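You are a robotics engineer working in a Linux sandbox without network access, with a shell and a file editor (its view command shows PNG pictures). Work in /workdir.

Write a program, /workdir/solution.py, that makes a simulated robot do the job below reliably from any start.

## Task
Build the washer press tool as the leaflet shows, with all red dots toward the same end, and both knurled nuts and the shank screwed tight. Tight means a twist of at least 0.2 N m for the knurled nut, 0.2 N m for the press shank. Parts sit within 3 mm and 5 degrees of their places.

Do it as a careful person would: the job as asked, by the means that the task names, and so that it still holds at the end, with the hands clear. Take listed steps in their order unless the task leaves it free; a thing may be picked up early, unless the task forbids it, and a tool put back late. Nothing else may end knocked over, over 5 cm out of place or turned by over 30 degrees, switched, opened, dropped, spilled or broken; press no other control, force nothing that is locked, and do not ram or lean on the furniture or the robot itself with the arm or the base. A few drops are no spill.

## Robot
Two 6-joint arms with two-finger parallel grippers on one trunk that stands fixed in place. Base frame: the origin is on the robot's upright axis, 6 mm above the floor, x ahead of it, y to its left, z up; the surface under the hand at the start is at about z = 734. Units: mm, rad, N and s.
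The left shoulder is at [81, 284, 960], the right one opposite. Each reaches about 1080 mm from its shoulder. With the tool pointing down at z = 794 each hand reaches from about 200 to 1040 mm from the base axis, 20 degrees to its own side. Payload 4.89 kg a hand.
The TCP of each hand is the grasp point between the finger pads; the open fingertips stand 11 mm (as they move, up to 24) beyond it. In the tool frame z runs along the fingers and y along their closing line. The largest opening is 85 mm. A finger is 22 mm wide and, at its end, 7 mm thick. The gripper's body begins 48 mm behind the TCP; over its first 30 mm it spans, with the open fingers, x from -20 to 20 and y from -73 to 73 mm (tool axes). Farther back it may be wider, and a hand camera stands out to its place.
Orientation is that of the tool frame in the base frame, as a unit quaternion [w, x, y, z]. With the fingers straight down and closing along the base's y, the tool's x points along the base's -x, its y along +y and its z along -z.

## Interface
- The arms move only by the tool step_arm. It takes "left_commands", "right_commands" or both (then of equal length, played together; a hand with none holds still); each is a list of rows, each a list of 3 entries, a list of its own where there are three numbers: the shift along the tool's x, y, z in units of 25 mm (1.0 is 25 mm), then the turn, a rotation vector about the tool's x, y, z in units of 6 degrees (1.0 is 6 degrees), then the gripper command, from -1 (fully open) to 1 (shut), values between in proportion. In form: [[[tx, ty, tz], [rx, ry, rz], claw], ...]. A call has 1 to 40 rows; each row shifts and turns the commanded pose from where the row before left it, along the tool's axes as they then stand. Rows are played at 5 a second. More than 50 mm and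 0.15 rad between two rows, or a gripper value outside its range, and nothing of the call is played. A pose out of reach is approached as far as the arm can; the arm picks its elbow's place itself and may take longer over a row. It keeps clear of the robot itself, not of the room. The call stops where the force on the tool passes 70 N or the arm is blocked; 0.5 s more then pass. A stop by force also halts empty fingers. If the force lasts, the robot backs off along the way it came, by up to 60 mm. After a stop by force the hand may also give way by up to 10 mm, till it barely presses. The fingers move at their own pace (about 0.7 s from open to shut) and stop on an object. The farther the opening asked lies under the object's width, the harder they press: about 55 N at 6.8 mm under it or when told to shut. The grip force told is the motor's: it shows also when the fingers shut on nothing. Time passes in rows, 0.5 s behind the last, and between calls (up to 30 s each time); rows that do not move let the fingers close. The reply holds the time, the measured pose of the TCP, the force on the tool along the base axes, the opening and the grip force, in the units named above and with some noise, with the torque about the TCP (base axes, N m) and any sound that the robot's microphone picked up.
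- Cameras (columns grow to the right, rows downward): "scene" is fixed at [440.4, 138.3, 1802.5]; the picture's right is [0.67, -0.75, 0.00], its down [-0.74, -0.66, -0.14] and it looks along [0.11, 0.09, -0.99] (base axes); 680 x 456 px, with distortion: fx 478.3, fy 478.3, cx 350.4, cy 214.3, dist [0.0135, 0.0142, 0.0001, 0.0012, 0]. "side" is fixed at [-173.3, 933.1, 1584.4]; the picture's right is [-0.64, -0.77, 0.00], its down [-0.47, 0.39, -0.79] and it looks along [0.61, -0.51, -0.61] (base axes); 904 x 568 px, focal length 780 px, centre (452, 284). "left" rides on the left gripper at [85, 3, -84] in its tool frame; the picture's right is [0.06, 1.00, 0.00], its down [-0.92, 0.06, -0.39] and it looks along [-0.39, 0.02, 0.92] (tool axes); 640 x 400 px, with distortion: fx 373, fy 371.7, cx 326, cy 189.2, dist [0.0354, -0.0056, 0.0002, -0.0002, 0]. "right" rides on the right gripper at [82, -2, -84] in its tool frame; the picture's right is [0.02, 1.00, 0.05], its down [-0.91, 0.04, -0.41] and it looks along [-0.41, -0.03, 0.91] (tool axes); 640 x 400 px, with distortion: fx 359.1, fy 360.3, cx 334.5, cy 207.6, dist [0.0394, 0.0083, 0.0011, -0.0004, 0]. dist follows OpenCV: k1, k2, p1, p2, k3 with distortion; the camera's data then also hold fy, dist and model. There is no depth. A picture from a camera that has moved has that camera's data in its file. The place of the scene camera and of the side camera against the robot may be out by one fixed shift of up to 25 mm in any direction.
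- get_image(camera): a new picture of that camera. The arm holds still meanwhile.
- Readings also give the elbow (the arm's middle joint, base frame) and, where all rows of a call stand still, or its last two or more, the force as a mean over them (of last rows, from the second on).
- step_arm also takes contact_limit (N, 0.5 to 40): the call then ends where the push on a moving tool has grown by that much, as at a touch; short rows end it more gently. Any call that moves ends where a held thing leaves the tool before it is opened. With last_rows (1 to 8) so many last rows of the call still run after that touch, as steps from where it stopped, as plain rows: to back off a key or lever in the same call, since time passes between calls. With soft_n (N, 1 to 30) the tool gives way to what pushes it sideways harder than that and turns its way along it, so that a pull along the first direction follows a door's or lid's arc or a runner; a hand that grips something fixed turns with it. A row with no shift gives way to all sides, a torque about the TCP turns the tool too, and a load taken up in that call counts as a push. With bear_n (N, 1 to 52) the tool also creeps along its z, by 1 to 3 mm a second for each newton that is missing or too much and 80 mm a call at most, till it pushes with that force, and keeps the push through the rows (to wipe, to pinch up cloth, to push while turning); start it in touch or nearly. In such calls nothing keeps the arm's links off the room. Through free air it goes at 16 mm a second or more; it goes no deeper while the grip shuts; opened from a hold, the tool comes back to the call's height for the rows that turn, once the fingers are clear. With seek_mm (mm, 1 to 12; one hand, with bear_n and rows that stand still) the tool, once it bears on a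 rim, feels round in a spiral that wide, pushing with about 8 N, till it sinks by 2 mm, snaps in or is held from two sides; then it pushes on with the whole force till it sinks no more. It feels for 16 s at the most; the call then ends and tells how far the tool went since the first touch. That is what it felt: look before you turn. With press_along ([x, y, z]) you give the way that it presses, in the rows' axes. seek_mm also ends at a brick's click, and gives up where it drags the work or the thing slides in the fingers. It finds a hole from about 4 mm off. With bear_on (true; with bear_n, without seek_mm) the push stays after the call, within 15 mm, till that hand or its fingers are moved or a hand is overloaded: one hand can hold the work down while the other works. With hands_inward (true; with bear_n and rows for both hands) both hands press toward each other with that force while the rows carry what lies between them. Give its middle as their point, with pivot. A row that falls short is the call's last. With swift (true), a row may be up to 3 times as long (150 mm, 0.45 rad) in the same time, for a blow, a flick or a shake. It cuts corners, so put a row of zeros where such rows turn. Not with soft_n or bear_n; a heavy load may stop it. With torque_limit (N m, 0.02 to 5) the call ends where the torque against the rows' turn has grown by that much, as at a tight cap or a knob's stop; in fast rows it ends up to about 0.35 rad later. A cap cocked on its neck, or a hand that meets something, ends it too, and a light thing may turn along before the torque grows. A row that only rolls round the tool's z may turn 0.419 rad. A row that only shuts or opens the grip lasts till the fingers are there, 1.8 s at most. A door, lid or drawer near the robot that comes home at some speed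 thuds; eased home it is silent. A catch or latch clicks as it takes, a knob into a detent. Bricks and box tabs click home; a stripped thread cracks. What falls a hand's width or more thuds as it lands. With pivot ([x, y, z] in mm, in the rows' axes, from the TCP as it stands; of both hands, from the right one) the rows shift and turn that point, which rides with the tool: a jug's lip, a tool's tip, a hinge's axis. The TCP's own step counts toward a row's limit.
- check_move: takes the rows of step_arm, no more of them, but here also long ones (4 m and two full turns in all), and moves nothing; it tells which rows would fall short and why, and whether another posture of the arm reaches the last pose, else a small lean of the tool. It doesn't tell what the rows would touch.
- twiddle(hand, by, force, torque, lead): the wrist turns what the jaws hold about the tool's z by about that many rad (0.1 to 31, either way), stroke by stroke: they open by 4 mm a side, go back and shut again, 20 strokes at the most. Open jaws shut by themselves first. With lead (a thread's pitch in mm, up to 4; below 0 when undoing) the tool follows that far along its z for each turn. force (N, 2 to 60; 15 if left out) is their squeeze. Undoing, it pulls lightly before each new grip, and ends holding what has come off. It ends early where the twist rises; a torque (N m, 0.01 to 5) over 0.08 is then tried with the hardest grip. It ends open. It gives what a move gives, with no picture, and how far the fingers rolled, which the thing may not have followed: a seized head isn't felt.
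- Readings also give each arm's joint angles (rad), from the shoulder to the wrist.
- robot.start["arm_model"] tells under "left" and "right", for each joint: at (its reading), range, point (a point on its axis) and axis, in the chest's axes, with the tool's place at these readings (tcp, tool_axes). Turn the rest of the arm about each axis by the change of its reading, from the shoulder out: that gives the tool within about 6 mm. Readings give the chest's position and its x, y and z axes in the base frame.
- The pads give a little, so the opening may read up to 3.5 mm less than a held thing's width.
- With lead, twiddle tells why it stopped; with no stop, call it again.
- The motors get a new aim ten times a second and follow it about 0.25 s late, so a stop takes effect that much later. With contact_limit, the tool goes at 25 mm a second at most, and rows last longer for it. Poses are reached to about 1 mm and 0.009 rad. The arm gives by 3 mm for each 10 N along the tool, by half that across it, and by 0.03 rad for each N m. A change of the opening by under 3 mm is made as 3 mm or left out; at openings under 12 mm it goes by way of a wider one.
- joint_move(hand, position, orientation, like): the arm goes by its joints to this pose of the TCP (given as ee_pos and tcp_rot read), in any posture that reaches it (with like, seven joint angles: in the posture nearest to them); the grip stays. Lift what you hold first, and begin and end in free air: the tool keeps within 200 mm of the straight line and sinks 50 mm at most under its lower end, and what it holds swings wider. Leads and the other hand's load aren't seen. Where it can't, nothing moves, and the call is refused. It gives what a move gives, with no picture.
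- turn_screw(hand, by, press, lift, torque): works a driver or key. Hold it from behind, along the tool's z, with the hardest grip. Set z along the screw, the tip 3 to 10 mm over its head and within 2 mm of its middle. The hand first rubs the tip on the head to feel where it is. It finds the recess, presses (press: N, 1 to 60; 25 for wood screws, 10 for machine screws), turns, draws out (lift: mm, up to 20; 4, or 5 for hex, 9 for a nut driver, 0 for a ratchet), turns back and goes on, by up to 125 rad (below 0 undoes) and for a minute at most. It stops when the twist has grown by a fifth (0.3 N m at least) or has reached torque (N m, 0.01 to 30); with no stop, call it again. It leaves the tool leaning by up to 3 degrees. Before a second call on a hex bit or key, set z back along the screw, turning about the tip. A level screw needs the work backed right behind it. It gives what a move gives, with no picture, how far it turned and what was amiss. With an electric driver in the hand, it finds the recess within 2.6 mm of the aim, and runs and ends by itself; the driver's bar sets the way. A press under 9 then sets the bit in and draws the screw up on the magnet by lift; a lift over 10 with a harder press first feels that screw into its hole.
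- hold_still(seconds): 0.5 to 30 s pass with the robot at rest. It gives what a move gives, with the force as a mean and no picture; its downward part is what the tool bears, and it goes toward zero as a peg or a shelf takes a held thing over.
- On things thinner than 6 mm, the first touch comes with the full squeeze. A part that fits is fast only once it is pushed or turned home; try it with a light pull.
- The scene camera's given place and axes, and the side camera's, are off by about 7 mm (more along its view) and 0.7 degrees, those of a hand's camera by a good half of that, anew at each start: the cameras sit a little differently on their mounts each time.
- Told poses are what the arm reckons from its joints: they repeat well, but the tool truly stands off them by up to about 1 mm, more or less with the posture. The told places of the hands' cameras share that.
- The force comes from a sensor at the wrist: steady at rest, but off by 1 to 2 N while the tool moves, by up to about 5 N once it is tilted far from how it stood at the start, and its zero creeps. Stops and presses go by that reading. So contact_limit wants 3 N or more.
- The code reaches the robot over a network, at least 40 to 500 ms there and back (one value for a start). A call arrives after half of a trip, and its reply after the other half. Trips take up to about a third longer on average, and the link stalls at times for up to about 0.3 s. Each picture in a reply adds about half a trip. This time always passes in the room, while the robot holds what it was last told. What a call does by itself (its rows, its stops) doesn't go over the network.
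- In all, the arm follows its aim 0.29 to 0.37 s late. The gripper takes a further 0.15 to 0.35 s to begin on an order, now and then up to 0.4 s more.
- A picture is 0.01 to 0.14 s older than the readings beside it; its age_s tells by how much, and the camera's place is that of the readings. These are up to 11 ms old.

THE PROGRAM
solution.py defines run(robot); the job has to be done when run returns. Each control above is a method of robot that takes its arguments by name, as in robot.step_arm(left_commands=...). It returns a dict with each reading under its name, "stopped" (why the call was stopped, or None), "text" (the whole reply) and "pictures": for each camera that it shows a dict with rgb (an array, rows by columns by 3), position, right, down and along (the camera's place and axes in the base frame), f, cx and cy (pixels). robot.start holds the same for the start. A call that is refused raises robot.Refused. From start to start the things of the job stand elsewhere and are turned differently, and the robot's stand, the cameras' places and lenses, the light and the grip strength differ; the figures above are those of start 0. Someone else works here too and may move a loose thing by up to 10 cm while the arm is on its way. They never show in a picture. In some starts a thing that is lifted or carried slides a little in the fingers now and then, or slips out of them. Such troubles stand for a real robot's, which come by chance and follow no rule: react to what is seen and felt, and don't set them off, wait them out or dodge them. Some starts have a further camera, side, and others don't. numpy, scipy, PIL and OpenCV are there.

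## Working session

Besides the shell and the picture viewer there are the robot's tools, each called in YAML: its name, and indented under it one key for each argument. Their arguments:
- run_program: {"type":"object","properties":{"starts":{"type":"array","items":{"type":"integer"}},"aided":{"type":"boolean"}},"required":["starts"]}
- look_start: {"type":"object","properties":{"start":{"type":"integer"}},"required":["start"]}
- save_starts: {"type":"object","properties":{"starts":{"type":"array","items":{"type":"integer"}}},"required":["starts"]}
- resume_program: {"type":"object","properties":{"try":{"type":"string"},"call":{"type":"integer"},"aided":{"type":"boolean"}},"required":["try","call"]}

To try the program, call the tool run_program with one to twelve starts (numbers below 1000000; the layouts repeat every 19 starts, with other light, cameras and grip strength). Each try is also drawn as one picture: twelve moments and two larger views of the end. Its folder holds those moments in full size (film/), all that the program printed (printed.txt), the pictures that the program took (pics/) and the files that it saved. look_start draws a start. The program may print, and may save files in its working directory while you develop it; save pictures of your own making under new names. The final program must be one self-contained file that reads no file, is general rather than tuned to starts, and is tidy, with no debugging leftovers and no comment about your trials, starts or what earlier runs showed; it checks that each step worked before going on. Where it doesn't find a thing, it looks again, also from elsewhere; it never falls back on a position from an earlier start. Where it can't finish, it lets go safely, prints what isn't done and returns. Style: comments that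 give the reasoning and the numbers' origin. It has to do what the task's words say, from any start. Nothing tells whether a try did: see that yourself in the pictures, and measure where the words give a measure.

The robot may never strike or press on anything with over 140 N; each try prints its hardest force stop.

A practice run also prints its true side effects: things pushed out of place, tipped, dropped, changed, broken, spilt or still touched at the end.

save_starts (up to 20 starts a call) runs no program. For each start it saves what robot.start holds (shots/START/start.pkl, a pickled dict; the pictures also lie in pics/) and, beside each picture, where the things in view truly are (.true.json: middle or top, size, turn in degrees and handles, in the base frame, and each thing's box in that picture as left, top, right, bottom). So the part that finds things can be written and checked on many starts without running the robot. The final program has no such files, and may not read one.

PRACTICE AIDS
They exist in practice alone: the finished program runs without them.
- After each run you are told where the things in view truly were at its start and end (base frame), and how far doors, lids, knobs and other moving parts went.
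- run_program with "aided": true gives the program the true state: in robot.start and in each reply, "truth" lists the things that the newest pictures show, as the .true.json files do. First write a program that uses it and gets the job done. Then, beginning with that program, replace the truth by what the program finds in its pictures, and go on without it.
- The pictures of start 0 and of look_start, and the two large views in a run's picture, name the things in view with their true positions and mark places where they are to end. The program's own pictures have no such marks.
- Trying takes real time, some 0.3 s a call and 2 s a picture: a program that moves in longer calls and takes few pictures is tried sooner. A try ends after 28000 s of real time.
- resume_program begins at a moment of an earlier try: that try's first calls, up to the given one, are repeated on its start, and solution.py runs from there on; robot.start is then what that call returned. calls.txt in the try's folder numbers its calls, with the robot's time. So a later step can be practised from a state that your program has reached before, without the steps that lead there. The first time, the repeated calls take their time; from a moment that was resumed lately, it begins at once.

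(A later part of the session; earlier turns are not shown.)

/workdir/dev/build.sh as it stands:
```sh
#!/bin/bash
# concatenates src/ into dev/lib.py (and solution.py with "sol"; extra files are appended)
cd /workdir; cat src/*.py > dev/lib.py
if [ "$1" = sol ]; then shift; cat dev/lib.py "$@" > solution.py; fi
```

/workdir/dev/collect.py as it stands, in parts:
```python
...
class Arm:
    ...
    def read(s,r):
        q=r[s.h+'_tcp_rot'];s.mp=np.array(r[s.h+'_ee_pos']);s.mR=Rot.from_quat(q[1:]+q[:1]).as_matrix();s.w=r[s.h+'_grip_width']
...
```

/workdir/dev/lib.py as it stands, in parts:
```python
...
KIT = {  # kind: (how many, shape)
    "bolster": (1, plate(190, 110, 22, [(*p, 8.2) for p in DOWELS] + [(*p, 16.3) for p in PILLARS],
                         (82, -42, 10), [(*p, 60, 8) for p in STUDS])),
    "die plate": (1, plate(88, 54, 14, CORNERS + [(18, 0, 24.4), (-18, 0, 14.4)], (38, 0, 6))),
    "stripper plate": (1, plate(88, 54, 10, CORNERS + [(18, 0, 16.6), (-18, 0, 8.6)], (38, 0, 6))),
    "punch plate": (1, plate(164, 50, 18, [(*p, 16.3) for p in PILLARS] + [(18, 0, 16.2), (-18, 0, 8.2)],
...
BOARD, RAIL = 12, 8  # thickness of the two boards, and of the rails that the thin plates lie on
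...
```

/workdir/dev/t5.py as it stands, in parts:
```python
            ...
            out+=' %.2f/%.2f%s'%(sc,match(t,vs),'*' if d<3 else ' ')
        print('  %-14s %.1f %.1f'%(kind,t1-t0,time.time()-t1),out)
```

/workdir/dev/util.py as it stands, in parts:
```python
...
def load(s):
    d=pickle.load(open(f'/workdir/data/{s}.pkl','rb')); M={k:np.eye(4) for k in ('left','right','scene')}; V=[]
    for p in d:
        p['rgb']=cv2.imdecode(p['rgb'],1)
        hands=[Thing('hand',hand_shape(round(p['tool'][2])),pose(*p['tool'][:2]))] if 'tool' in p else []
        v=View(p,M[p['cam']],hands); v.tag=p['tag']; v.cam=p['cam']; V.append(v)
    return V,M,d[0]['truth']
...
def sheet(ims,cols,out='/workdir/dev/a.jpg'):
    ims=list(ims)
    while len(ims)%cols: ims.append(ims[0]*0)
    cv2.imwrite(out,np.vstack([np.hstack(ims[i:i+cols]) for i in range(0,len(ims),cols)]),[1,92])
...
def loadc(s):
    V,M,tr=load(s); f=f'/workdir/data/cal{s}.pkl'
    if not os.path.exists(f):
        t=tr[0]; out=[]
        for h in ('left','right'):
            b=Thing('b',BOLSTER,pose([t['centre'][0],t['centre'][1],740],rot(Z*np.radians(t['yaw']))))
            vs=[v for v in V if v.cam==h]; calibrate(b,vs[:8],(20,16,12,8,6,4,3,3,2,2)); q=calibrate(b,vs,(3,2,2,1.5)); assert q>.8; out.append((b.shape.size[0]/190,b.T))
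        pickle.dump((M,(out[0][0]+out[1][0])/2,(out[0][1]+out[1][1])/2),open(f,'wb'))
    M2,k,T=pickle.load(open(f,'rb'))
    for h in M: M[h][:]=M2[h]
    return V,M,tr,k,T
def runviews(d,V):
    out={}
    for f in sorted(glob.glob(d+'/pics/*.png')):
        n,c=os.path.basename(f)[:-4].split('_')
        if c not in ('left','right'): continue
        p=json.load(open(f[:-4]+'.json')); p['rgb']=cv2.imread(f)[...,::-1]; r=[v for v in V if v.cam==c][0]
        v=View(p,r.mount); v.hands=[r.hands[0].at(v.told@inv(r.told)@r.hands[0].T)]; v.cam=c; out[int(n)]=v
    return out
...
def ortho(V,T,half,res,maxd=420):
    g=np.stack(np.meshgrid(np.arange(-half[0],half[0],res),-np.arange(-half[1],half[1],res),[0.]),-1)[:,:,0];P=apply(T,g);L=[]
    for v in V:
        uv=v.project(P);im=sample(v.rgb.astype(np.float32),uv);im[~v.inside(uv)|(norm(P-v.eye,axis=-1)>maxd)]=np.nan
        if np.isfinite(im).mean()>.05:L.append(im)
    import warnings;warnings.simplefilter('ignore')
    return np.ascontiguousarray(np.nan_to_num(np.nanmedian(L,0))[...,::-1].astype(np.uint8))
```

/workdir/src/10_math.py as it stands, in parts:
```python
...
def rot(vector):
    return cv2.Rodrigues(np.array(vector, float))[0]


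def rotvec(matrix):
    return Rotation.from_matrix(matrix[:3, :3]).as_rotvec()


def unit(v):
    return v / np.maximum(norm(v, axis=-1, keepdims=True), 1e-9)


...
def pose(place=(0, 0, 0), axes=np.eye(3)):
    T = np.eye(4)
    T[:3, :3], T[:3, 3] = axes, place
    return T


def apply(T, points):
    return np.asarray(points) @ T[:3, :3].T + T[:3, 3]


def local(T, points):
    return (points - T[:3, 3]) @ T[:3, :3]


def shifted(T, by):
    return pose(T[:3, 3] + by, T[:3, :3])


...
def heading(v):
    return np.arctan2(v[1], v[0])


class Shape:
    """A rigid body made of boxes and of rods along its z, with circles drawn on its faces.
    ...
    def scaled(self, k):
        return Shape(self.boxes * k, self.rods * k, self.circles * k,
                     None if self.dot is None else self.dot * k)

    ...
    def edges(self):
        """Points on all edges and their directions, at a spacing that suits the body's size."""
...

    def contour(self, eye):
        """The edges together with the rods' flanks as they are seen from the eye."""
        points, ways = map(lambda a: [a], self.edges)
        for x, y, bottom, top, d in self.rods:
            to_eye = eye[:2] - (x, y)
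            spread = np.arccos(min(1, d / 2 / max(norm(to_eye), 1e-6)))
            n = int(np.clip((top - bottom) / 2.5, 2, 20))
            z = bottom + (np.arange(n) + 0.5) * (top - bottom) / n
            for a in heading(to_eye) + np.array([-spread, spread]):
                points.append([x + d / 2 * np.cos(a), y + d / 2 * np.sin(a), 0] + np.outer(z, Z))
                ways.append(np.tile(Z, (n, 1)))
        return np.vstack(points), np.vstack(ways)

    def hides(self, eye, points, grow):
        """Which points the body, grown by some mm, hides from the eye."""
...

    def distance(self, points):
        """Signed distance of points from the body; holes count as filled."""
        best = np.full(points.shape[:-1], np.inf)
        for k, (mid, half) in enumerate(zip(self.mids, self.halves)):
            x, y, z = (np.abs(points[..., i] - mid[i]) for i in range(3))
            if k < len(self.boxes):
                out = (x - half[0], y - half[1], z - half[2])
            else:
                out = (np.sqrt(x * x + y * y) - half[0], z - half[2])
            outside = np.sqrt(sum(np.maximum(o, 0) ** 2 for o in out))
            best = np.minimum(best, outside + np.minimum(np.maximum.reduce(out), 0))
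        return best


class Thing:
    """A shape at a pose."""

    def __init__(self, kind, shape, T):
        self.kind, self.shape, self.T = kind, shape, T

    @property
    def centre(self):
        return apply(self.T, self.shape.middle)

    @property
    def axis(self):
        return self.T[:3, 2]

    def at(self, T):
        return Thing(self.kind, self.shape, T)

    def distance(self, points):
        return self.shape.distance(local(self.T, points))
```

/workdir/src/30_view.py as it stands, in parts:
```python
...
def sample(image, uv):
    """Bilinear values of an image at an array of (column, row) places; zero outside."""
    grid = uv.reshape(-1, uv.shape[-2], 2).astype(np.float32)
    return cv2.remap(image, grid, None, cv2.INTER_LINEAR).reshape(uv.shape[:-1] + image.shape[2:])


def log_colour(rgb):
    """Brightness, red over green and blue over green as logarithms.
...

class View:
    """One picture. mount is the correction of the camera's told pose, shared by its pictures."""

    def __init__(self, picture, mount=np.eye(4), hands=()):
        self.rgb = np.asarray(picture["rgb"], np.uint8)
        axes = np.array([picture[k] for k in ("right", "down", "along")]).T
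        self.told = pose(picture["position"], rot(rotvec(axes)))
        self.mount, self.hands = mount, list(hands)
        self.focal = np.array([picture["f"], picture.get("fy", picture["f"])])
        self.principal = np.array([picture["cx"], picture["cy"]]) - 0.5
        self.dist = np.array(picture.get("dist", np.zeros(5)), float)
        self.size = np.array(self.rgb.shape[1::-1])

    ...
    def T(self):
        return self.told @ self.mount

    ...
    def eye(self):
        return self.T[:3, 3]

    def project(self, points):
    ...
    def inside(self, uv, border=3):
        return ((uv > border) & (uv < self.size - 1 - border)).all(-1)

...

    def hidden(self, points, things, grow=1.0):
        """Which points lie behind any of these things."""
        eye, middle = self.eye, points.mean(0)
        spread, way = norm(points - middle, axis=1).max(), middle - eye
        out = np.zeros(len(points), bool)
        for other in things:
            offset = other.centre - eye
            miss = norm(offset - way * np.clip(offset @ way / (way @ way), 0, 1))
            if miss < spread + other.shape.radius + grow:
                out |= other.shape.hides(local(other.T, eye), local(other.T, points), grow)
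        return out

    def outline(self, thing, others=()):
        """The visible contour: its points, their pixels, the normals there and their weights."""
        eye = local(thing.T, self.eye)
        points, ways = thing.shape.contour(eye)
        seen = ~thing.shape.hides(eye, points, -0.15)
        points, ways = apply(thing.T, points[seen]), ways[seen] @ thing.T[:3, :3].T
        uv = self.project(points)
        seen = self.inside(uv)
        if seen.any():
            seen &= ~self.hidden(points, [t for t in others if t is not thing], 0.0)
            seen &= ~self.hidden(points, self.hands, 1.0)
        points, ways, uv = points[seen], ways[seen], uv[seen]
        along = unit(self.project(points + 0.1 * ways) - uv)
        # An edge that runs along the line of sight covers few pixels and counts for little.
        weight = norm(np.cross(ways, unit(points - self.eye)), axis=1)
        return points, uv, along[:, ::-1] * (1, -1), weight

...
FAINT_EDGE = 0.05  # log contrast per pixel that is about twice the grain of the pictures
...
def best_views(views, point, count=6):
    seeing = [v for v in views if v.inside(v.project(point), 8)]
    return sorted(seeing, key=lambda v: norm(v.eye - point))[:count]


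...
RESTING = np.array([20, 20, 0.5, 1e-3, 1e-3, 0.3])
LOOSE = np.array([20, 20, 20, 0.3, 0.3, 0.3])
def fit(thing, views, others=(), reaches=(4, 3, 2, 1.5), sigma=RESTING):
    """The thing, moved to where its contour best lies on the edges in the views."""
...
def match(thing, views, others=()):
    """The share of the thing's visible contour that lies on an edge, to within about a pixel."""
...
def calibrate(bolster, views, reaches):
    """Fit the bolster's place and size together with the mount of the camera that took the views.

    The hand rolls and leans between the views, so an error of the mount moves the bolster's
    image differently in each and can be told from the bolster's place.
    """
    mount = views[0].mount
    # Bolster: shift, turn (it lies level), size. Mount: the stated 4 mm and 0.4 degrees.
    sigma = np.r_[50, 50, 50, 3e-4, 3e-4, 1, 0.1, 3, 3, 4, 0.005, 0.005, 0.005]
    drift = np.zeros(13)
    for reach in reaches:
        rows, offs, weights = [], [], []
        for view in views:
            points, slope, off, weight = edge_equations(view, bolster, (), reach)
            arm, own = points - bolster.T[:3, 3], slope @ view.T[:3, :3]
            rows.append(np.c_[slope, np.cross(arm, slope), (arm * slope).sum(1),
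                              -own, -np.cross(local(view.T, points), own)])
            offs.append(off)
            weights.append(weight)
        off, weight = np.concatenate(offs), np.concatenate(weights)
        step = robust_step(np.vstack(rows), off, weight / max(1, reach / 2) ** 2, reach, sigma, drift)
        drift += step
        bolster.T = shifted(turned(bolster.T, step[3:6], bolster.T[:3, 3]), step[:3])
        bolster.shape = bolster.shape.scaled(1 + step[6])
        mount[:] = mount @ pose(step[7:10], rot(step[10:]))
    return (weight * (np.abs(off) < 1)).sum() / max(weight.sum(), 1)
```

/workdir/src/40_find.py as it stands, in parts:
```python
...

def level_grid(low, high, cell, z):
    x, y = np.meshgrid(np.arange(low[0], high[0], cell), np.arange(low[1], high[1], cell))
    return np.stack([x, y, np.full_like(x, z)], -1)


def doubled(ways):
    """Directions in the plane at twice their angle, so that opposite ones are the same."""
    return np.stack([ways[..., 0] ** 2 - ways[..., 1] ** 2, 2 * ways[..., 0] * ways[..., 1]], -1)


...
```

View /workdir/dev/a.jpg

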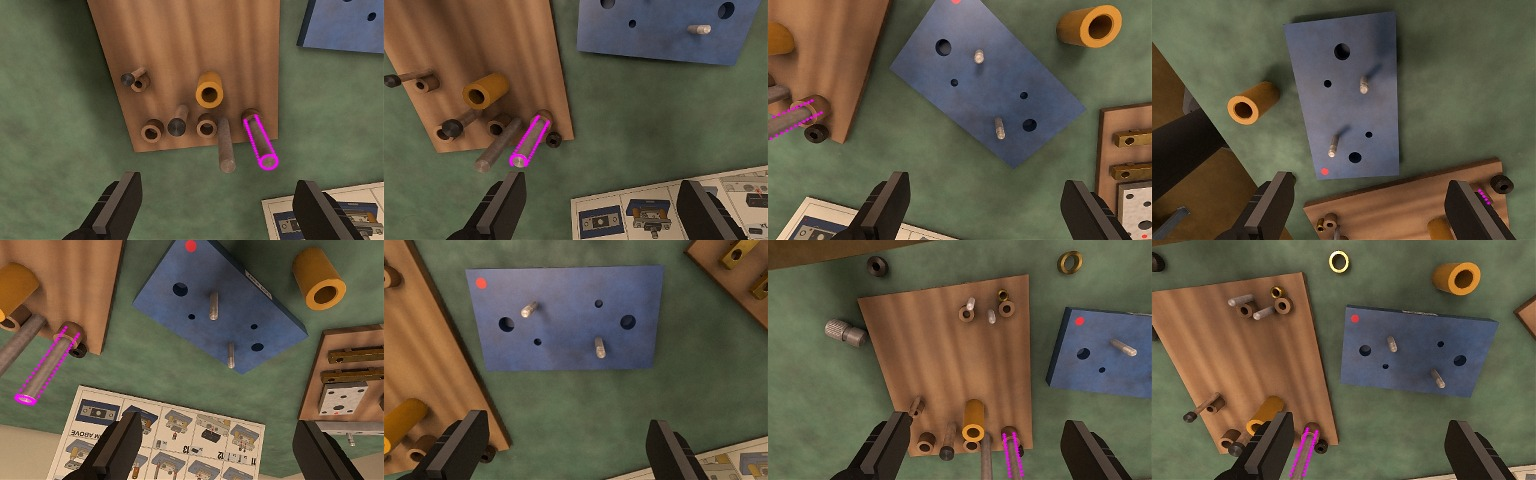

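```bash
cd /workdir && python - <<'E'
s=open('src/30_view.py').read()
s=s.replace('''class View:
    """One picture. mount is the correction of the camera's told pose, shared by its pictures."""

    def __init__(self, picture, mount=np.eye(4), hands=()):''','''class Camera:
    """What all pictures of one camera share: the error of its told pose, and how it shows the mat."""

    def __init__(self):
        self.mount, self.mat = np.eye(4), np.zeros(3, np.float32)

    def learn_mat(self, views):
        pixels = np.vstack([log_colour(cv2.blur(v.rgb, (9, 9))[::6, ::6]).reshape(-1, 3) for v in views])
        self.mat = np.median(pixels[np.argsort(pixels @ NOT_GREEN)[:len(pixels) // 3]], axis=0)
        for _ in range(3):
            self.mat = np.median(pixels[is_mat(pixels - self.mat)], axis=0)


# Tests on log colours less the mat's. Each limit lies halfway between the mat and the nearest other
# surface: along NOT_GREEN the floor, wood and paper lie 0.24 or more off the mat, the bolster is
# 0.3 bluer, wood has 0.33 more red over blue, and paper is 0.4 brighter.
NOT_GREEN = np.float32([0, 2, 1])


def is_mat(c):
    return (c @ NOT_GREEN < 0.15) & (c[..., 1] < 0.12) & ~is_blue(c)


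def is_blue(c):
    return c[..., 2] - c[..., 1] > 0.17


def is_wood(c):
    return c[..., 1] - c[..., 2] > 0.2


def is_paper(c):
    return (c[..., 0] > 0.2) & ~is_mat(c) & ~is_blue(c) & ~is_wood(c)


class View:
    """One picture, with the hands that may stand in it."""

    def __init__(self, picture, camera, hands=()):''')
s=s.replace("self.mount, self.hands = mount, list(hands)","self.camera, self.hands = camera, list(hands)").replace("self.told @ self.mount","self.told @ self.camera.mount")
s=s.replace("    mount = views[0].mount\n","    camera = views[0].camera\n").replace("mount[:] = mount @ pose","camera.mount = camera.mount @ pose")
s=s.replace('''    def hidden(self, points''','''    @property
    def colour(self):
        return log_colour(self.smooth) - self.camera.mat

    def laid_on(self, grid):
        """The colours at a grid of points, and which of the points are in sight."""
        uv, coarse = self.project(grid), grid[::6, ::6]
        covered = self.hidden(coarse.reshape(-1, 3), self.hands, 3).reshape(coarse.shape[:2])
        return sample(self.colour, uv), self.inside(uv, 5) & (cv2.resize(np.uint8(covered), grid.shape[1::-1]) == 0)

    def hidden(self, points''')
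s=s.replace('''        eye = local(thing.T, self.eye)
        points, ways = thing.shape.contour(eye)
        seen = ~thing.shape.hides(eye, points, -0.15)
        points, ways = apply(thing.T, points[seen]), ways[seen] @ thing.T[:3, :3].T
''','''        points, ways = thing.contour(self.eye)
''')
open('src/30_view.py','w').write(s)
s=open('src/10_math.py').read()
s=s.replace('''        """The edges together with the rods' flanks as they are seen from the eye."""''','''        """The edges and the rods' flanks that are in sight from the eye."""''')
s=s.replace('''                ways.append(np.tile(Z, (n, 1)))
        return np.vstack(points), np.vstack(ways)''','''                ways.append(np.tile(Z, (n, 1)))
        points, ways = np.vstack(points), np.vstack(ways)
        seen = ~self.hides(eye, points, -0.15)
        return points[seen], ways[seen]''')
s=s.replace('''    def distance(self, points):
        return self.shape.distance(local''','''    def contour(self, eye):
        points, ways = self.shape.contour(local(self.T, eye))
        return apply(self.T, points), ways @ self.T[:3, :3].T

    def distance(self, points):
        return self.shape.distance(local''')
open('src/10_math.py','w').write(s)
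s=open('dev/util.py').read()
s=s.replace("M={k:np.eye(4) for k in","M={k:Camera() for k in").replace("    for h in M: M[h][:]=M2[h]\n","    for h in M: M[h].mount=M2[h]; M[h].learn_mat([v for v in V if v.cam==h][:8])\n").replace("View(p,r.mount)","View(p,r.camera)")
open('dev/util.py','w').write(s)
E
cat > src/35_bench.py <<'E'
# ---------------------------------------------------------------------------
# Large surfaces, found by their colour
# ---------------------------------------------------------------------------

def level_grid(low, high, cell, z):
    x, y = np.meshgrid(np.arange(low[0], high[0], cell), np.arange(low[1], high[1], cell))
    return np.stack([x, y, np.full_like(x, z)], -1)


def census(views, grid, vote):
    """For each grid point the mean vote of the colours it has in the views that see it."""
    total, count = 0, 0.01
    for view in views:
        colour, seen = view.laid_on(grid)
        total, count = total + vote(colour) * seen, count + seen
    return total / count


def best_run(values):
    """Start and end of the stretch with the largest sum."""
    sums = np.r_[0, np.cumsum(values)]
    end = (sums - np.minimum.accumulate(sums)).argmax()
    return end - sums[end::-1].argmin(), end


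def best_rectangle(grid, votes, across):
    """Pose, length and width of the rectangle that holds the most votes, around their densest patch.

    Whatever lies on a surface can vote zero, and then doesn't disturb its outline.
    """
    cell = grid[0, 1, 0] - grid[0, 0, 0]
    dense = cv2.blur(votes, (int(across / 3 / cell),) * 2, borderType=cv2.BORDER_CONSTANT)
    seed = grid.reshape(-1, 3)[dense.argmax()]
    near = (norm(grid - seed, axis=2) < across) & (votes != 0)
    points, votes, n = (grid[near] - seed) / cell, votes[near], int(across / cell) + 2
    found = []
    for angle in np.radians(np.arange(-45, 45, 0.5)):
        i, j = (np.round(points @ rot(angle * Z)[:, :2]).astype(int) + n).T
        table = np.bincount(i * 2 * n + j, votes, 4 * n * n).reshape(2 * n, 2 * n)
        c, d = n - n // 5, n + n // 5
        for _ in range(3):
            a, b = best_run(table[:, c:d].sum(1))
            c, d = best_run(table[a:b].sum(0))
        middle = rot(angle * Z) @ [(a + b - 1) / 2 - n, (c + d - 1) / 2 - n, 0]
        found.append((table[a:b, c:d].sum(), pose(seed + cell * middle, rot(angle * Z)), cell * (b - a), cell * (d - c)))
    return max(found, key=lambda f: f[0])[1:]


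def find_bolster(views, low, high, level):
    """The bolster's pose to within about a centimetre, from its blue top and its red dot."""
    shape = KIT["bolster"][1]
    grid = level_grid(low, high, 3.0, level + shape.dot[2])
    T, length, width = best_rectangle(grid, census(views, grid, lambda c: 2.0 * is_blue(c) - 1), 200)
    if not (min(length, width) > 75 and 140 < max(length, width) < 240):
        return None
    T = T @ pose(-shape.dot[2] * Z, rot((width > length) * np.pi / 2 * Z))
    red = census(views, grid, lambda c: is_red(c))
    ends = [T, T @ pose(axes=rot(np.pi * Z))]
    return Thing("bolster", shape, max(ends, key=lambda E: red[norm(grid - apply(E, shape.dot[:3]), axis=2) < 25].sum()))


def is_red(c):
    """The dots are 0.6 or more redder than the mat; wood, brass and the springs lose blue as well."""
    return c[..., 1] + 0.7 * c[..., 2] > 0.45


def find_bench(view, around):
    """The bench's top as a slab with its x pointing away from the robot."""
    grid = level_grid(around - 800, around + 800, 5.0, around[2])
    T, depth, length = best_rectangle(grid, census([view], grid, lambda c: 1.5 * is_mat(c) - 0.5), 1200)
    return Thing("bench", Shape([(0, 0, -40, 0, depth, length)]), T)


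def find_leaflet(view, bench, around):
    """The leaflet on its stand, from the sharpest step to paper behind the bolster: its lower edge."""
    grid = level_grid(around - 600, around + 600, 3.0, around[2])
    paper = np.uint8(census([view], grid, is_paper) > 0.5)
    paper = cv2.morphologyEx(paper, cv2.MORPH_CLOSE, np.ones((3, 3)))
    points = grid[(paper > 0) & ((grid - around) @ bench.T[:3, 0] > 60)] - around
    found = []
    for angle in heading(bench.T[:3, 0]) + np.arange(-0.7, 0.7, 0.01):
        depth = points @ rot(angle * Z)[:, 0]
        counts = np.histogram(depth, np.arange(0, 700, 3))[0]
        step = np.convolve(counts, [1, 1, 1, -1, -1, -1], "same")
        found.append((step.max(), angle, 3.0 * step.argmax()))
    sharpness, angle, depth = max(found)
    if sharpness < 120:  # less than 12 cm of edge
        return None
    T = pose(around, rot(angle * Z)) @ pose(depth * X)
    strip = local(T, points + around)
    ends = np.percentile(strip[np.abs(strip[:, 0] - 25) < 25, 1], (5, 95))
    return Thing("leaflet", Shape([(20, ends.mean(), 0, 330, 40, np.ptp(ends) / 0.9 + 20)]), T @ pose(axes=rot(0.4 * Y)))


def find_boards(views, bench, low, high, thickness):
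    grid = level_grid(low, high, 2.0, bench.T[2, 3] + thickness)
    votes = census(views, grid, lambda c: 1.0 * is_wood(c) - is_mat(c))
    votes[bench.distance(grid - (thickness + 20) * Z) > -8] = -1  # the floor is brown too
    boards = []
    for _ in range(2):
        T, length, width = best_rectangle(grid, votes, 300)
        if min(length, width) > 120:
            boards.append(Thing("board", Shape([(0, 0, -thickness, 0, length, width)]), T))
            votes[boards[-1].distance(grid) < 10] = -1
    return boards


E
python - <<'E'
s=open('/workdir/src/40_find.py').read()
a=s.index('def level_grid');b=s.index('def doubled')
open('/workdir/src/40_find.py','w').write(s[:a]+s[b:])
E
dev/build.sh; cat > dev/t6.py <<'E'
from util import *
ims=[]
def rect(im,F,half,res,t,col,z=None):
    h=t.shape.size/2; P=apply(t.T,t.shape.middle+np.array([[1,1,1],[1,-1,1],[-1,-1,1],[-1,1,1]] if z is None else z)*h); q=local(F,P)
    cv2.polylines(im,[np.c_[(q[:,0]+half[0])/res*16,(half[1]-q[:,1])/res*16].astype(np.int32)],True,col,1,cv2.LINE_AA,4)
for s in range(19):
    V,M,tr,k,T=loadc(s); v=V[0]; t0=time.time()
    b=find_bolster([v],(300,-600),(1100,600),740); e0=b.T[:3,3]-T[:3,3]; out=''
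    for h in ('left','right'):
        m=M[h].mount; M[h].mount=np.eye(4); vs=[w for w in V if w.cam==h][:8]
        c=find_bolster(vs,b.centre-200,b.centre+200,740); out+=f' {(c.T[:2,3]-T[:2,3]).round()} {np.degrees(rotvec(inv(T)@c.T)[2]):.0f}'
        q=calibrate(c,vs,(20,16,12,8,6,4,3,3,2,2)); out+=f' q{q:.2f} {norm(c.T[:3,3]-T[:3,3]):.1f}'; M[h].mount=m
    B=Thing('bolster',KIT['bolster'][1].scaled(k),T)
    seen=fit(B.at(pose([*b.T[:2,3],740],T[:3,:3])),[v],reaches=(6,5,4,3,2,2,1.5),sigma=np.array([30,30,30,1e-3,1e-3,.02]))
    M['scene'].mount=inv(v.told)@T@inv(seen.T)@v.told
    bench=find_bench(v,T[:3,3]); leaf=find_leaflet(v,bench,T[:3,3]); t1=time.time()
    sv=[w for w in V if w.tag=='survey']; P=np.array([w.eye for w in sv]); boards=find_boards(sv,bench,P.min(0)-60,P.max(0)+[200,100,0],12*k)
    print(s,e0.round(),out,'scene',(seen.T[:3,3]-T[:3,3]).round(),'%.2f'%match(B,[v]),[(x.shape.size[:2]/k).round().tolist() for x in boards],round(leaf.shape.size[1]),'%.1f %.1f'%(t1-t0,time.time()-t1))
    pickle.dump((M['scene'].mount,[(x.kind,x.shape.boxes,x.T) for x in [bench,leaf]+boards]),open(f'../data/fix{s}.pkl','wb'))
    F=pose([T[0,3]+60,T[1,3],T[2,3]],rot(-Z*np.pi/2)); im=ortho([v],F,(700,430),3.6,5000); cv2.putText(im,str(s),(5,20),0,.7,(0,0,255),2); ims.append(im)
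    rect(im,F,(700,430),3.6,bench,(0,255,255)); rect(im,F,(700,430),3.6,leaf,(255,0,255),[[-1,1,1],[-1,-1,1],[-1,-1,-1],[-1,1,-1]])
    for x in boards: rect(im,F,(700,430),3.6,x,(255,0,0))
sheet(ims,4)
E
cd dev; python t6.py
```

```text
0 [ 14. -17.   7.]  [0. 0.] -1 q0.94 0.5 [-1.  0.] 0 q0.96 0.6 scene [ 17. -17.  -7.] 0.84 [[285.0, 223.0], [215.0, 273.0]] 470 0.7 0.5
1 [44. -9. -4.]  [-0. -0.] 0 q0.95 0.7 [ 2. -0.] -0 q0.96 0.3 scene [ 43. -10.   3.] 0.82 [[281.0, 223.0], [281.0, 210.0]] 459 0.7 0.5
2 [-21. -25.  -1.]  [-1. -0.] -1 q0.96 0.7 [-3. -5.] 0 q0.93 0.7 scene [-22. -25.   8.] 0.86 [[285.0, 225.0], [283.0, 207.0]] 464 0.7 0.5
3 [ 3. -1.  9.]  [-3.  0.] -0 q0.92 0.9 [-1.  0.] -0 q0.92 0.9 scene [ 1. -2.  2.] 0.88 [[284.0, 224.0], [290.0, 222.0]] 465 0.7 0.6
4 [-13. -26.   9.]  [-2. -0.] 0 q0.93 0.5 [-1.  0.] 1 q0.96 0.8 scene [-13. -25.   5.] 0.81 [[285.0, 223.0], [283.0, 209.0]] 462 0.7 0.6
5 [-15. -13.  -3.]  [-0. -0.] -0 q0.93 0.4 [ 0. -0.] 1 q0.95 0.5 scene [-16. -13.  13.] 0.87 [[285.0, 225.0], [296.0, 234.0]] 462 0.7 0.5
6 [-22. -23.   0.]  [ 2. -0.] 0 q0.95 0.6 [-5. -3.] 1 q0.96 0.6 scene [-21. -22.  -1.] 0.82 [[283.0, 223.0], [273.0, 225.0]] 467 0.7 0.6
7 [16.  8. -4.]  [-1. -0.] -0 q0.94 1.0 [ 1. -2.] -0 q0.90 0.9 scene [15.  8.  4.] 0.85 [[283.0, 223.0], [285.0, 205.0]] 461 0.7 0.5
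8 [-14.   5.  -6.]  [1. 2.] 1 q0.95 0.9 [2. 0.] -1 q0.91 0.6 scene [-18.   3.   8.] 0.82 [[285.0, 223.0], [285.0, 225.0]] 459 0.7 0.5
9 [ 5.  0. -7.]  [2. 1.] -1 q0.96 0.2 [-0. -1.] -0 q0.95 0.4 scene [ 5.  0. -3.] 0.79 [[281.0, 224.0], [298.0, 243.0]] 478 0.7 0.6
10 [  3. -21.  -4.]  [-1.  1.] 2 q0.94 0.5 [1. 1.] 1 q0.94 0.5 scene [  1. -21.  -9.] 0.82 [[283.0, 222.0], [302.0, 222.0]] 462 0.7 0.5
11 [ 22.  19. -10.]  [-0. -2.] -1 q0.95 0.5 [-1. -3.] 1 q0.95 0.8 scene [11. 15. 20.] 0.84 [[282.0, 222.0], [262.0, 203.0]] 459 0.7 0.5
12 [-8. -5.  3.]  [-1.  0.] 1 q0.93 0.4 [-2. -1.] 1 q0.96 0.5 scene [ -5.   4. -10.] 0.80 [[285.0, 224.0], [313.0, 243.0]] 677 0.7 0.5
13 [ 12. -22.   3.]  [-1.  1.] 0 q0.94 0.3 [ 0. -2.] -1 q0.94 0.5 scene [ 11. -21.  11.] 0.84 [[283.0, 223.0], [311.0, 221.0]] 465 0.7 0.5
14 [-32.  12.   9.]  [-2.  1.] -0 q0.96 0.2 [-4. -1.] 1 q0.96 0.3 scene [-29.  11.  -6.] 0.84 [[285.0, 221.0], [283.0, 223.0]] 462 0.7 0.6
15 [10. 10.  5.]  [ 0. -1.] -1 q0.94 0.2 [ 1. -4.] -1 q0.93 0.4 scene [11. 10.  7.] 0.82 [[284.0, 226.0], [282.0, 245.0]] 466 0.7 0.6
16 [8. 3. 5.]  [-2. -1.] 0 q0.94 0.5 [-3. -1.] 1 q0.95 0.3 scene [12.  7. -1.] 0.84 [[286.0, 223.0], [286.0, 221.0]] 461 0.7 0.5
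17 [ -8. -22.  -5.]  [ 4. -4.] 0 q0.95 0.1 [-1. -1.] -1 q0.96 0.1 scene [-10. -22.   0.] 0.79 [[260.0, 223.0], [283.0, 223.0]] 484 0.7 0.5
18 [ 16. -11.   2.]  [-0. -0.] 0 q0.94 0.2 [-1. -1.] 1 q0.95 0.1 scene [ 15. -10.  12.] 0.85 [[283.0, 223.0], [279.0, 223.0]] 466 0.7 0.5
```

View /workdir/dev/a.jpg

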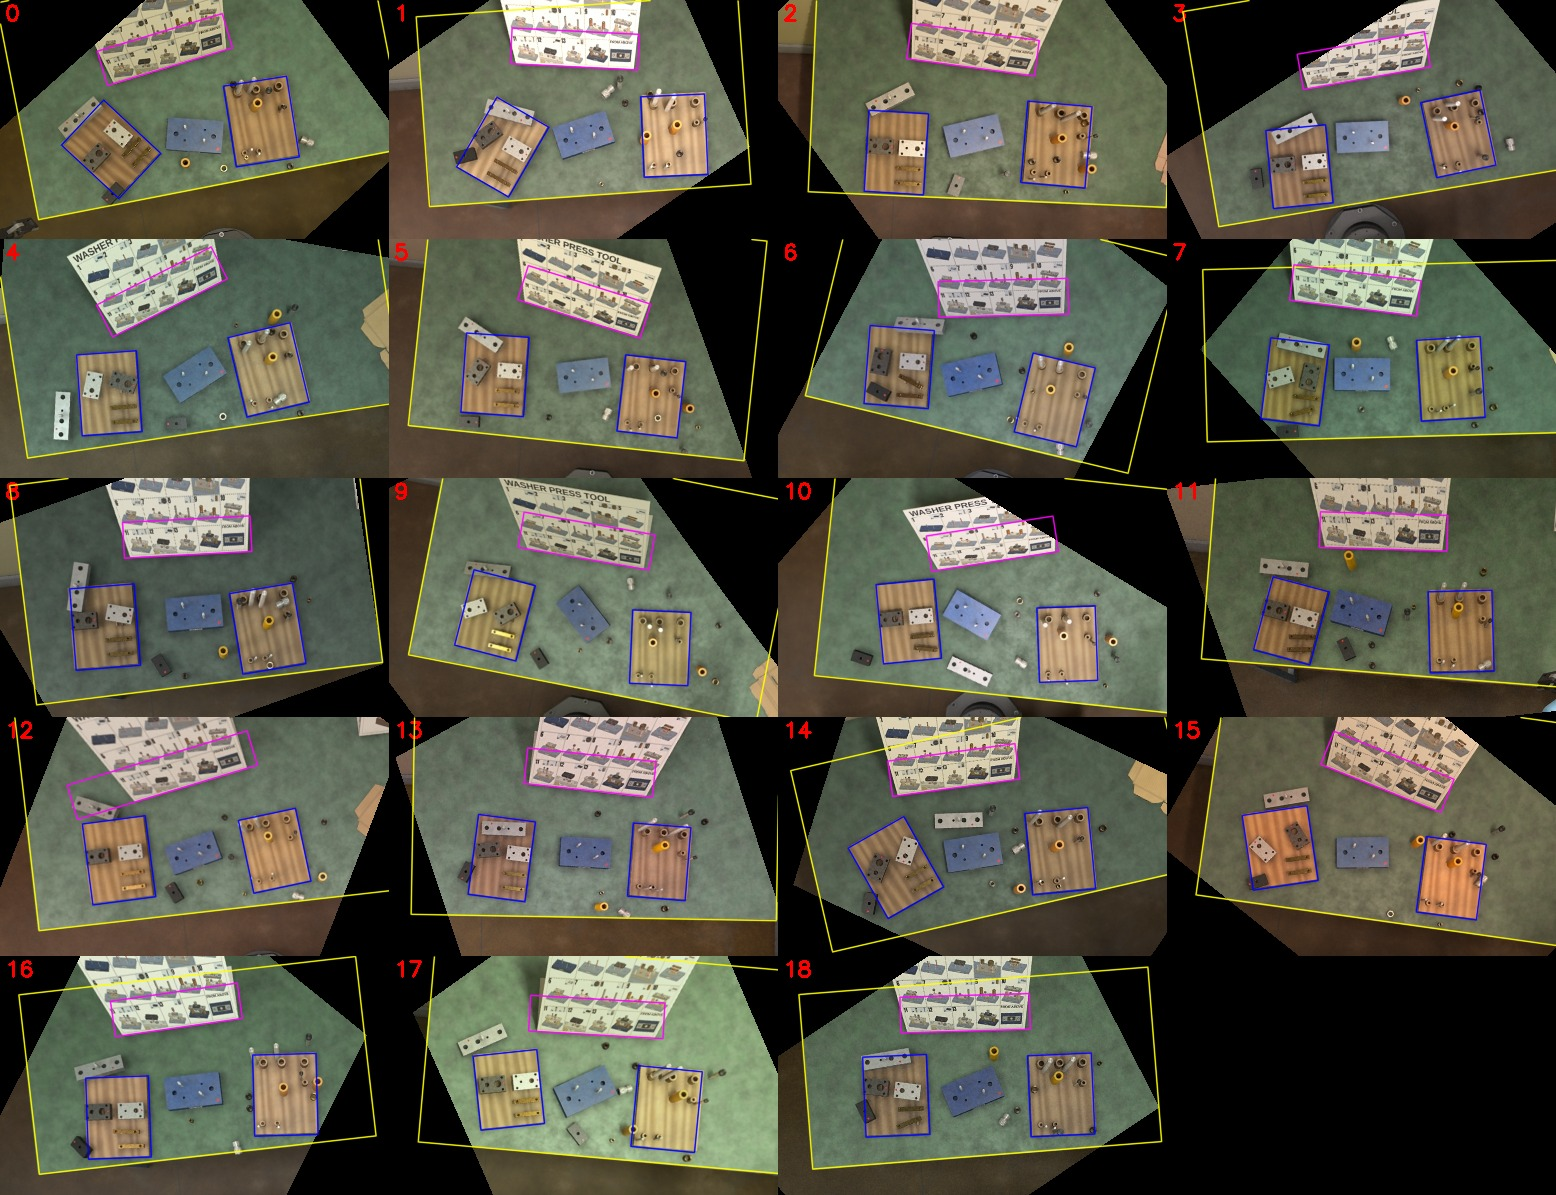

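```bash
cd /workdir && python - <<'E'
s=open('src/30_view.py').read()
s=s.replace("(c[..., 1] < 0.12) & ~is_blue(c)","(c[..., 1] < 0.12) & ~is_blue(c) & ~is_wood(c)")
t=open('src/35_bench.py').read()
a=t.index('def is_red');b=t.index('def find_bench')
s=s.replace('class View:',t[a:b]+'class View:'); t=t[:a]+t[b:]
t=t.replace("lambda c: is_red(c)","is_red")
t=t.replace('''    ends = np.percentile(strip[np.abs(strip[:, 0] - 25) < 25, 1], (5, 95))
    return Thing("leaflet", Shape([(20, ends.mean(), 0, 330, 40, np.ptp(ends) / 0.9 + 20)]), T @ pose(axes=rot(0.4 * Y)))''','''    counts, along = np.histogram(strip[np.abs(strip[:, 0] - 6) < 6, 1], np.arange(-600, 600, 9))
    ends = along[list(best_run(counts - 5))]
    return Thing("leaflet", Shape([(20, ends.mean(), 0, 330, 40, np.ptp(ends) + 20)]), T @ pose(axes=rot(0.4 * Y)))''')
open('src/30_view.py','w').write(s); open('src/35_bench.py','w').write(t)
E
cat > src/40_find.py <<'E'
# ---------------------------------------------------------------------------
# Searching the pictures for parts
# ---------------------------------------------------------------------------

class Search:
    """Tries many poses of a part against the edge directions in a set of pictures.

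    Each picture is first laid flat on the bench. There a point at any height is found by a
    mere stretch from the spot under the camera, which makes a trial cheap.
    """

    CELL = 1.25  # mm; about a pixel from the height of the survey

    def __init__(self, views, level):
        self.level, self.sheets = level, []
        for view in views:
            height = view.eye[2] - level
            grid = level_grid(view.eye - height, view.eye + height, self.CELL, level)
            colour, seen = view.laid_on(grid)
            weight = np.float32(seen * np.maximum(1 - (norm((grid - view.eye)[..., :2], axis=2) / height) ** 2, 0))
            dx, dy = (cv2.Scharr(colour * np.float32([1, 1.5, 1.2]), -1, *d, scale=1 / 32) for d in ((1, 0), (0, 1)))
            xx, yy, xy = (np.einsum("ijk,ijk->ij", a, b) for a, b in ((dx, dx), (dy, dy), (dx, dy)))
            # Directions at twice their angle, so that light-to-dark and dark-to-light are the same.
            ways = cv2.merge([yy - xx, -2 * xy]) * (weight / (xx + yy + FAINT_EDGE ** 2))[..., None]
            # Edges that run several ways mark a corner or a rim; grain and the boards' sides do not.
            busy = cv2.blur(norm(ways, axis=2), (17, 17)) - norm(cv2.blur(ways, (17, 17)), axis=2)
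            self.sheets.append((view.eye, grid[0, 0, :2], np.dstack([ways, busy, weight])))

    def on_sheet(self, points, eye, corner):
        stretch = (eye[2] - self.level) / np.maximum(eye[2] - points[..., 2:], 1)
        return (eye[:2] + (points[..., :2] - eye[:2]) * stretch - corner) / self.CELL

    def busy(self, grid):
        total = sum(sample(sheet, self.on_sheet(grid, eye, corner)) for eye, corner, sheet in self.sheets)
        return total[..., 2] / (total[..., 3] + 0.3)

    def scores(self, spot, contour):
        """How well contours near the spot follow edges; contour(eye) gives their points and directions."""
        hits, count = 0, 5
        for eye, corner, sheet in sorted(self.sheets, key=lambda s: -self.sight(spot, *s))[:5]:
            points, ways = contour(eye)
            sight = (points - eye)[:len(ways)]
            way = unit(ways[..., :2] - sight[..., :2] * ways[..., 2:] / sight[..., 2:])
            x, y = way[..., 0], way[..., 1]
            values = sample(sheet, self.on_sheet(points, eye, corner))
            hits = hits + (values[..., 0] * (x * x - y * y) + values[..., 1] * 2 * x * y).sum(1)
            count = count + values[..., 3].sum(1)
        return hits / count

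    def sight(self, spot, eye, corner, sheet):
        return sample(sheet, self.on_sheet(spot[None], eye, corner))[0, 3]

    def at_spots(self, thing, spots):
        """The best of these shifts of a thing, with its score."""
        middle = spots.mean(0)

        def contour(eye):
            points, ways = thing.contour(eye - middle)
            return points + spots[:, None], ways[None]

        scores = self.scores(middle, contour)
        return scores.max(), thing.at(shifted(thing.T, spots[scores.argmax()]))

    def around_dot(self, thing, dot):
        """The best turn of a plate about its red dot, with its score."""
        own = apply(thing.T, thing.shape.dot[:3])
        points, ways = (a[::2] for a in thing.contour(own + 5000 * Z))
        turns = np.array([rot(a * Z).T for a in np.arange(0, 2 * np.pi, 2 / thing.shape.size[0])])
        trial = dot + (points - own) @ turns, ways @ turns
        scores = self.scores(dot, lambda eye: trial)
        return scores.max(), thing.at(pose(dot, turns[scores.argmax()].T) @ shifted(thing.T, -own))


def red_dots(views, level):
    """The points where rays through red specks of several pictures meet."""
    eyes, rays = [], []
    for view in views:
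        colour = view.colour
        speck = cv2.morphologyEx(colour[..., 1], cv2.MORPH_TOPHAT, np.ones((31, 31))) > 0.3
        _, _, stats, centres = cv2.connectedComponentsWithStats(np.uint8(speck & is_red(colour)))
        for uv, (_, _, width, height, area) in zip(centres[1:], stats[1:]):
            if area >= max(8, 0.35 * max(width, height) ** 2):
                eyes.append(view.eye)
                rays.append(view.rays(uv)[0])
    eyes, rays, dots = np.reshape(eyes, (-1, 3)), np.reshape(rays, (-1, 3)), []
    while len(rays) > 1 and len(dots) < 12:
        heights = level + np.arange(5, 60, 1.5)
        tries = (eyes + rays * ((heights[:, None] - eyes[:, 2]) / rays[:, 2])[..., None]).reshape(-1, 1, 3)
        votes = np.maximum(1 - (norm(np.cross(tries - eyes, rays), axis=2) / 2) ** 2, 0)
        met = votes[votes.sum(1).argmax()] > 0
        if met.sum() < 2:
            break
        across = np.eye(3) - rays[met, :, None] * rays[met, None]
        dots.append(np.linalg.lstsq(across.sum(0), np.einsum("nij,nj->i", across, eyes[met]), rcond=None)[0])
        rest = (norm(np.cross(dots[-1] - eyes, rays), axis=1) > 6) & ~met
        eyes, rays = eyes[rest], rays[rest]
    return dots


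def overlap(a, b):
    """Whether two things would fill the same room. A pin may stand in a socket that is wide enough."""
    for pin, socket in ((a, b), (b, a)):
        if "socket" in socket.kind and pin.shape.round and norm(pin.T[:3, 3] - socket.T[:3, 3]) < 2.5:
            if pin.shape.rods[0, 4] < socket.shape.circles[0, 3] and pin.shape.size[2] > 2 * socket.shape.size[2]:
                return False
    if norm(a.centre - b.centre) > a.shape.radius + b.shape.radius:
        return False
    return any(p.distance(np.vstack([q.centre, apply(q.T, q.shape.edges[0])])).min() < -2.5 for p, q in ((a, b), (b, a)))


class World:
    """What is known of the bench and of everything on it."""

    def __init__(self, bench, bolster):
        self.bench, self.bolster, self.level = bench, bolster, bench.T[2, 3]
        self.scale = bolster.shape.size[0] / KIT["bolster"][1].size[0]
        self.shapes = {kind: shape.scaled(self.scale) for kind, (_, shape) in KIT.items()}
        self.things = [bolster]

    def of_kind(self, kind):
        return [t for t in self.things if t.kind == kind]

    def missing(self, kinds):
        return [kind for kind in kinds if len(self.of_kind(kind)) < KIT[kind][0]]

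    def find(self, kinds, views, low, high):
        """Add the missing things of these kinds that the views show between two corners.

        Plates go first and parts that may lie any way round last: each find leaves less to search.
        """
        search = Search(views, self.level)
        grid = level_grid(low, high, 1.5, self.level + 10)
        spots = grid[search.busy(grid) > 0.045] - 10 * Z
        spots = spots[self.bench.distance(spots) < 10]

        def trials(test, turns):
            return [Thing(kind, self.shapes[kind], pose(axes=axes))
                    for kind in self.missing(kinds) if test(kind, self.shapes[kind])
                    for axes in turns(self.shapes[kind])]

        def spun(axes):
            return lambda shape: [rot(a * Z) @ axes for a in np.arange(0, 2 * np.pi, 5 / shape.size.max())]

        dots = red_dots(views, self.level)
        for tilts in ([(0, 0, 0)], list(product(np.linspace(-0.45, 0.45, 7), np.linspace(-0.3, 0.3, 7), [0]))):
            dots = [d for d in dots if all(t.distance(d) > 2 for t in self.things)]
            plates = trials(lambda kind, shape: shape.dot is not None, lambda shape: map(rot, tilts))
            self.accept([search.around_dot(t, dot) for t in plates for dot in dots], views, LOOSE)
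        for test, turns in ((lambda kind, shape: shape.round, lambda shape: [np.eye(3)]),
                            (lambda kind, shape: kind == "strip guide", spun(np.eye(3))),
                            (lambda kind, shape: kind == "shank", spun(rot(np.pi / 2 * Y))),
                            (lambda kind, shape: len(shape.rods) > 1, lambda shape: [rot(np.pi * Y)]),
                            (lambda kind, shape: shape.round and "socket" not in kind, spun(rot(np.pi / 2 * Y)))):
            things = trials(test, turns)
            tiles = self.tiles(spots) if things else []
            self.accept([search.at_spots(t, tile) for thing in things for t in self.rests(thing) for tile in tiles],
                        views, RESTING)

    def tiles(self, spots):
        """The spots that no known thing explains, each on its support, in patches that a camera sees alike."""
        for thing in self.things:
            if thing.kind == "leaflet":
                behind = (spots - thing.T[:3, 3]) @ thing.T[:3, 0] > -5
                spots = spots[~behind | (np.abs((spots - thing.centre) @ thing.T[:3, 1]) > thing.shape.size[1] / 2)]
            elif thing.kind != "board":
                spots = spots[thing.distance(spots * (1, 1, 0) + (thing.T[2, 3] + 2) * Z) > 4]
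        outside = np.min([b.distance(spots + Z) for b in self.of_kind("board")] + [np.full(len(spots), 99)], axis=0)
        inside = np.any([(np.abs(local(b.T, spots)[:, :2]) < b.shape.size[:2] / 2 - 25).all(1)
                         for b in self.of_kind("board")] + [np.zeros(len(spots), bool)], axis=0)
        spots = np.vstack([spots[~inside], spots[outside < 15] + BOARD * self.scale * Z])
        patch = np.unique(spots // (45, 45, 1), axis=0, return_inverse=True)[1].ravel()
        return [spots[patch == n] for n in np.unique(patch) if (patch == n).sum() > 3]

    def rests(self, thing):
        """The thing set down at the origin by one of its ends; a guide may also lie on rails."""
        lowest = apply(thing.T, thing.shape.edges[0])[:, 2].min()
        if thing.kind != "strip guide":
            return [thing.at(shifted(thing.T, -lowest * Z))]
        end = apply(thing.T, thing.shape.circles[0, :3]) * (1, 1, 0)
        return [thing.at(shifted(thing.T, z * self.scale * Z - end)) for z in (0, RAIL) if end[0] > 0]

    def accept(self, trials, views, sigma):
        """Fit the best trials, then take the best matches first: a look-alike matches less well."""
        fitted = []
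        for score, thing in sorted(trials, key=lambda t: -t[0]):
            same = [t for t in fitted if t.kind == thing.kind]
            if score > 0.2 and len(same) < 12 and sum(norm(t.centre - thing.centre) < 6 for t in same) < 3:
                fitted.append(fit(thing, best_views(views, thing.centre), self.things, sigma=sigma))
        while fitted:
            matches = [match(t, best_views(views, t.centre), self.things) for t in fitted]
            fitted = [t for t, m in zip(fitted, matches) if m > 0.35]
            matches = [m for m in matches if m > 0.35]
            if not fitted or max(matches) < FAIR_MATCH:
                break
            best = fitted[np.argmax(matches)]
            best.q = max(matches)
            self.things.append(best)
            fitted = [t for t in fitted if self.missing([t.kind]) and not overlap(t, best)]


FAIR_MATCH = 0.5
E
dev/build.sh; cd dev; python t6.py | cut -d']' -f5- | sed -n '13p;18p'
cat >> util.py <<'E'
NAME={'locating dowel':'dowel','small die ring':'small ring','large die ring':'large ring','guide pillar':'pillar','urethane spring':'spring','press tool bolster':'bolster'}
def loadw(s,found=False):
    V,M,tr,k,T=loadc(s); m,fx=pickle.load(open(f'/workdir/data/fix{s}.pkl','rb')); M['scene'].mount=m
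    fx=[Thing(a,Shape(b),c) for a,b,c in fx]; W=World(fx[0],Thing('bolster',KIT['bolster'][1].scaled(k),T)); W.things+=fx[1:]
    if found: W.things+=[Thing(a,W.shapes[a],b) for a,b in pickle.load(open(f'/workdir/data/found{s}.pkl','rb'))]
    return V,W,tr
E
cat > t5.py <<'E'
from util import *
for s in map(int,sys.argv[1:]):
    V,W,tr=loadw(s); views=[v for v in V if v.tag=='survey']; t0=time.time(); n=len(W.things)
    P=np.array([v.eye for v in views]); W.find(list(KIT),views,P.min(0)-60,P.max(0)+[250,100,0])
    bad=[(x['name'],round(d,1)) for x in tr for d in [min([norm(t.centre-x['centre']) for t in W.of_kind(NAME.get(x['name'],x['name']))]+[99])] if d>2.5]
    print(s,'%.1fs'%(time.time()-t0),'missing',W.missing(KIT),'bad',bad,'low',[(t.kind,round(float(t.q),2)) for t in W.things[n:] if t.q<.63],flush=True)
    pickle.dump([(t.kind,t.T) for t in W.things[n:]],open(f'../data/found{s}.pkl','wb'))
E
export OMP_NUM_THREADS=1; (python t5.py 0 2 4 > o1 2>&1 &  python t5.py 1 3 5 > o2 2>&1; wait); cat o1 o2
```

```text
 0.80 [[285.0, 224.0], [313.0, 243.0]] 605 0.8 0.6
 0.79 [[260.0, 223.0], [283.0, 223.0]] 452 0.7 0.5
Still running in the background as job /tmp/bash_jobs.1000/b86692c8370e (pid 2540).
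```

```bash
cd /workdir/dev; cat o1 o2; ps aux --sort=-%cpu | head -4; kill -- -$(cat /tmp/bash_jobs.1000/b86692c8370e/pid)
cat > t7.py <<'E'
from util import *
ims=[]
for s in (0,17):
    V,W,tr=loadw(s); views=[v for v in V if v.tag=='survey']
    P=np.array([v.eye for v in views]); S=Search(views,W.level); g=level_grid(P.min(0)-60,P.max(0)+[250,100,0],1.5,W.level+10); b=S.busy(g)
    print([(NAME.get(x['name'],x['name']),round(float(S.busy(np.array([[[*x['centre'][:2],W.level+10]]]))[0,0]),2)) for x in tr[5:]])
    sp=g[b>.045]-10*Z; sp=sp[W.bench.distance(sp)<10]; T=W.tiles(sp); print(len(T),sum(map(len,T)))
    im=np.uint8(np.clip(b*800,0,255)); im=cv2.merge([im,im,np.maximum(im,np.uint8(b>.045)*120)])
    ims.append(cv2.resize(im.transpose(1,0,2)[::-1,::-1],(760,420)))
    c=census(views,g,lambda c:1.0*is_wood(c)-is_mat(c)); ims.append(cv2.resize(cv2.merge([np.uint8(127+127*c)]*3).transpose(1,0,2)[::-1,::-1],(760,420)))
sheet(ims,2)
E
timeout 100 python t7.py
```

```text
0 574.2s missing [] bad [] low [('pillar', 0.6)]
1 409.4s missing ['shank'] bad [] low [('large punch', 0.63), ('dowel', 0.62), ('pillar', 0.62), ('pillar socket', 0.63)]
USER       PID %CPU %MEM    VSZ   RSS TTY      STAT START   TIME COMMAND
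root         1  0.4  0.3  65004 13124 ?        S<Ll 02:27   0:14 /process_api --firecracker-init --addr 0.0.0.0:2024 --max-ws-buffer-size 32768 --block-local-connections --log-vsock-port 5002 --control-vsock-port 5001 --listen-vsock-port 2024 --tcp-readiness-only --auth-required
[('dowel', 0.3), ('small ring', 0.57), ('strip guide', 0.14), ('pillar', 0.27), ('spring', 0.26), ('small punch', 0.33), ('dowel', 0.3), ('large ring', 0.67), ('strip guide', 0.14), ('pillar', 0.23), ('spring', 0.16)]
328 128801
[('dowel', 0.23), ('small ring', 0.58), ('strip guide', 0.11), ('pillar', 0.32), ('spring', 0.17), ('small punch', 0.33), ('dowel', 0.34), ('large ring', 0.55), ('strip guide', 0.15), ('pillar', 0.24), ('spring', 0.14)]
260 75994
```

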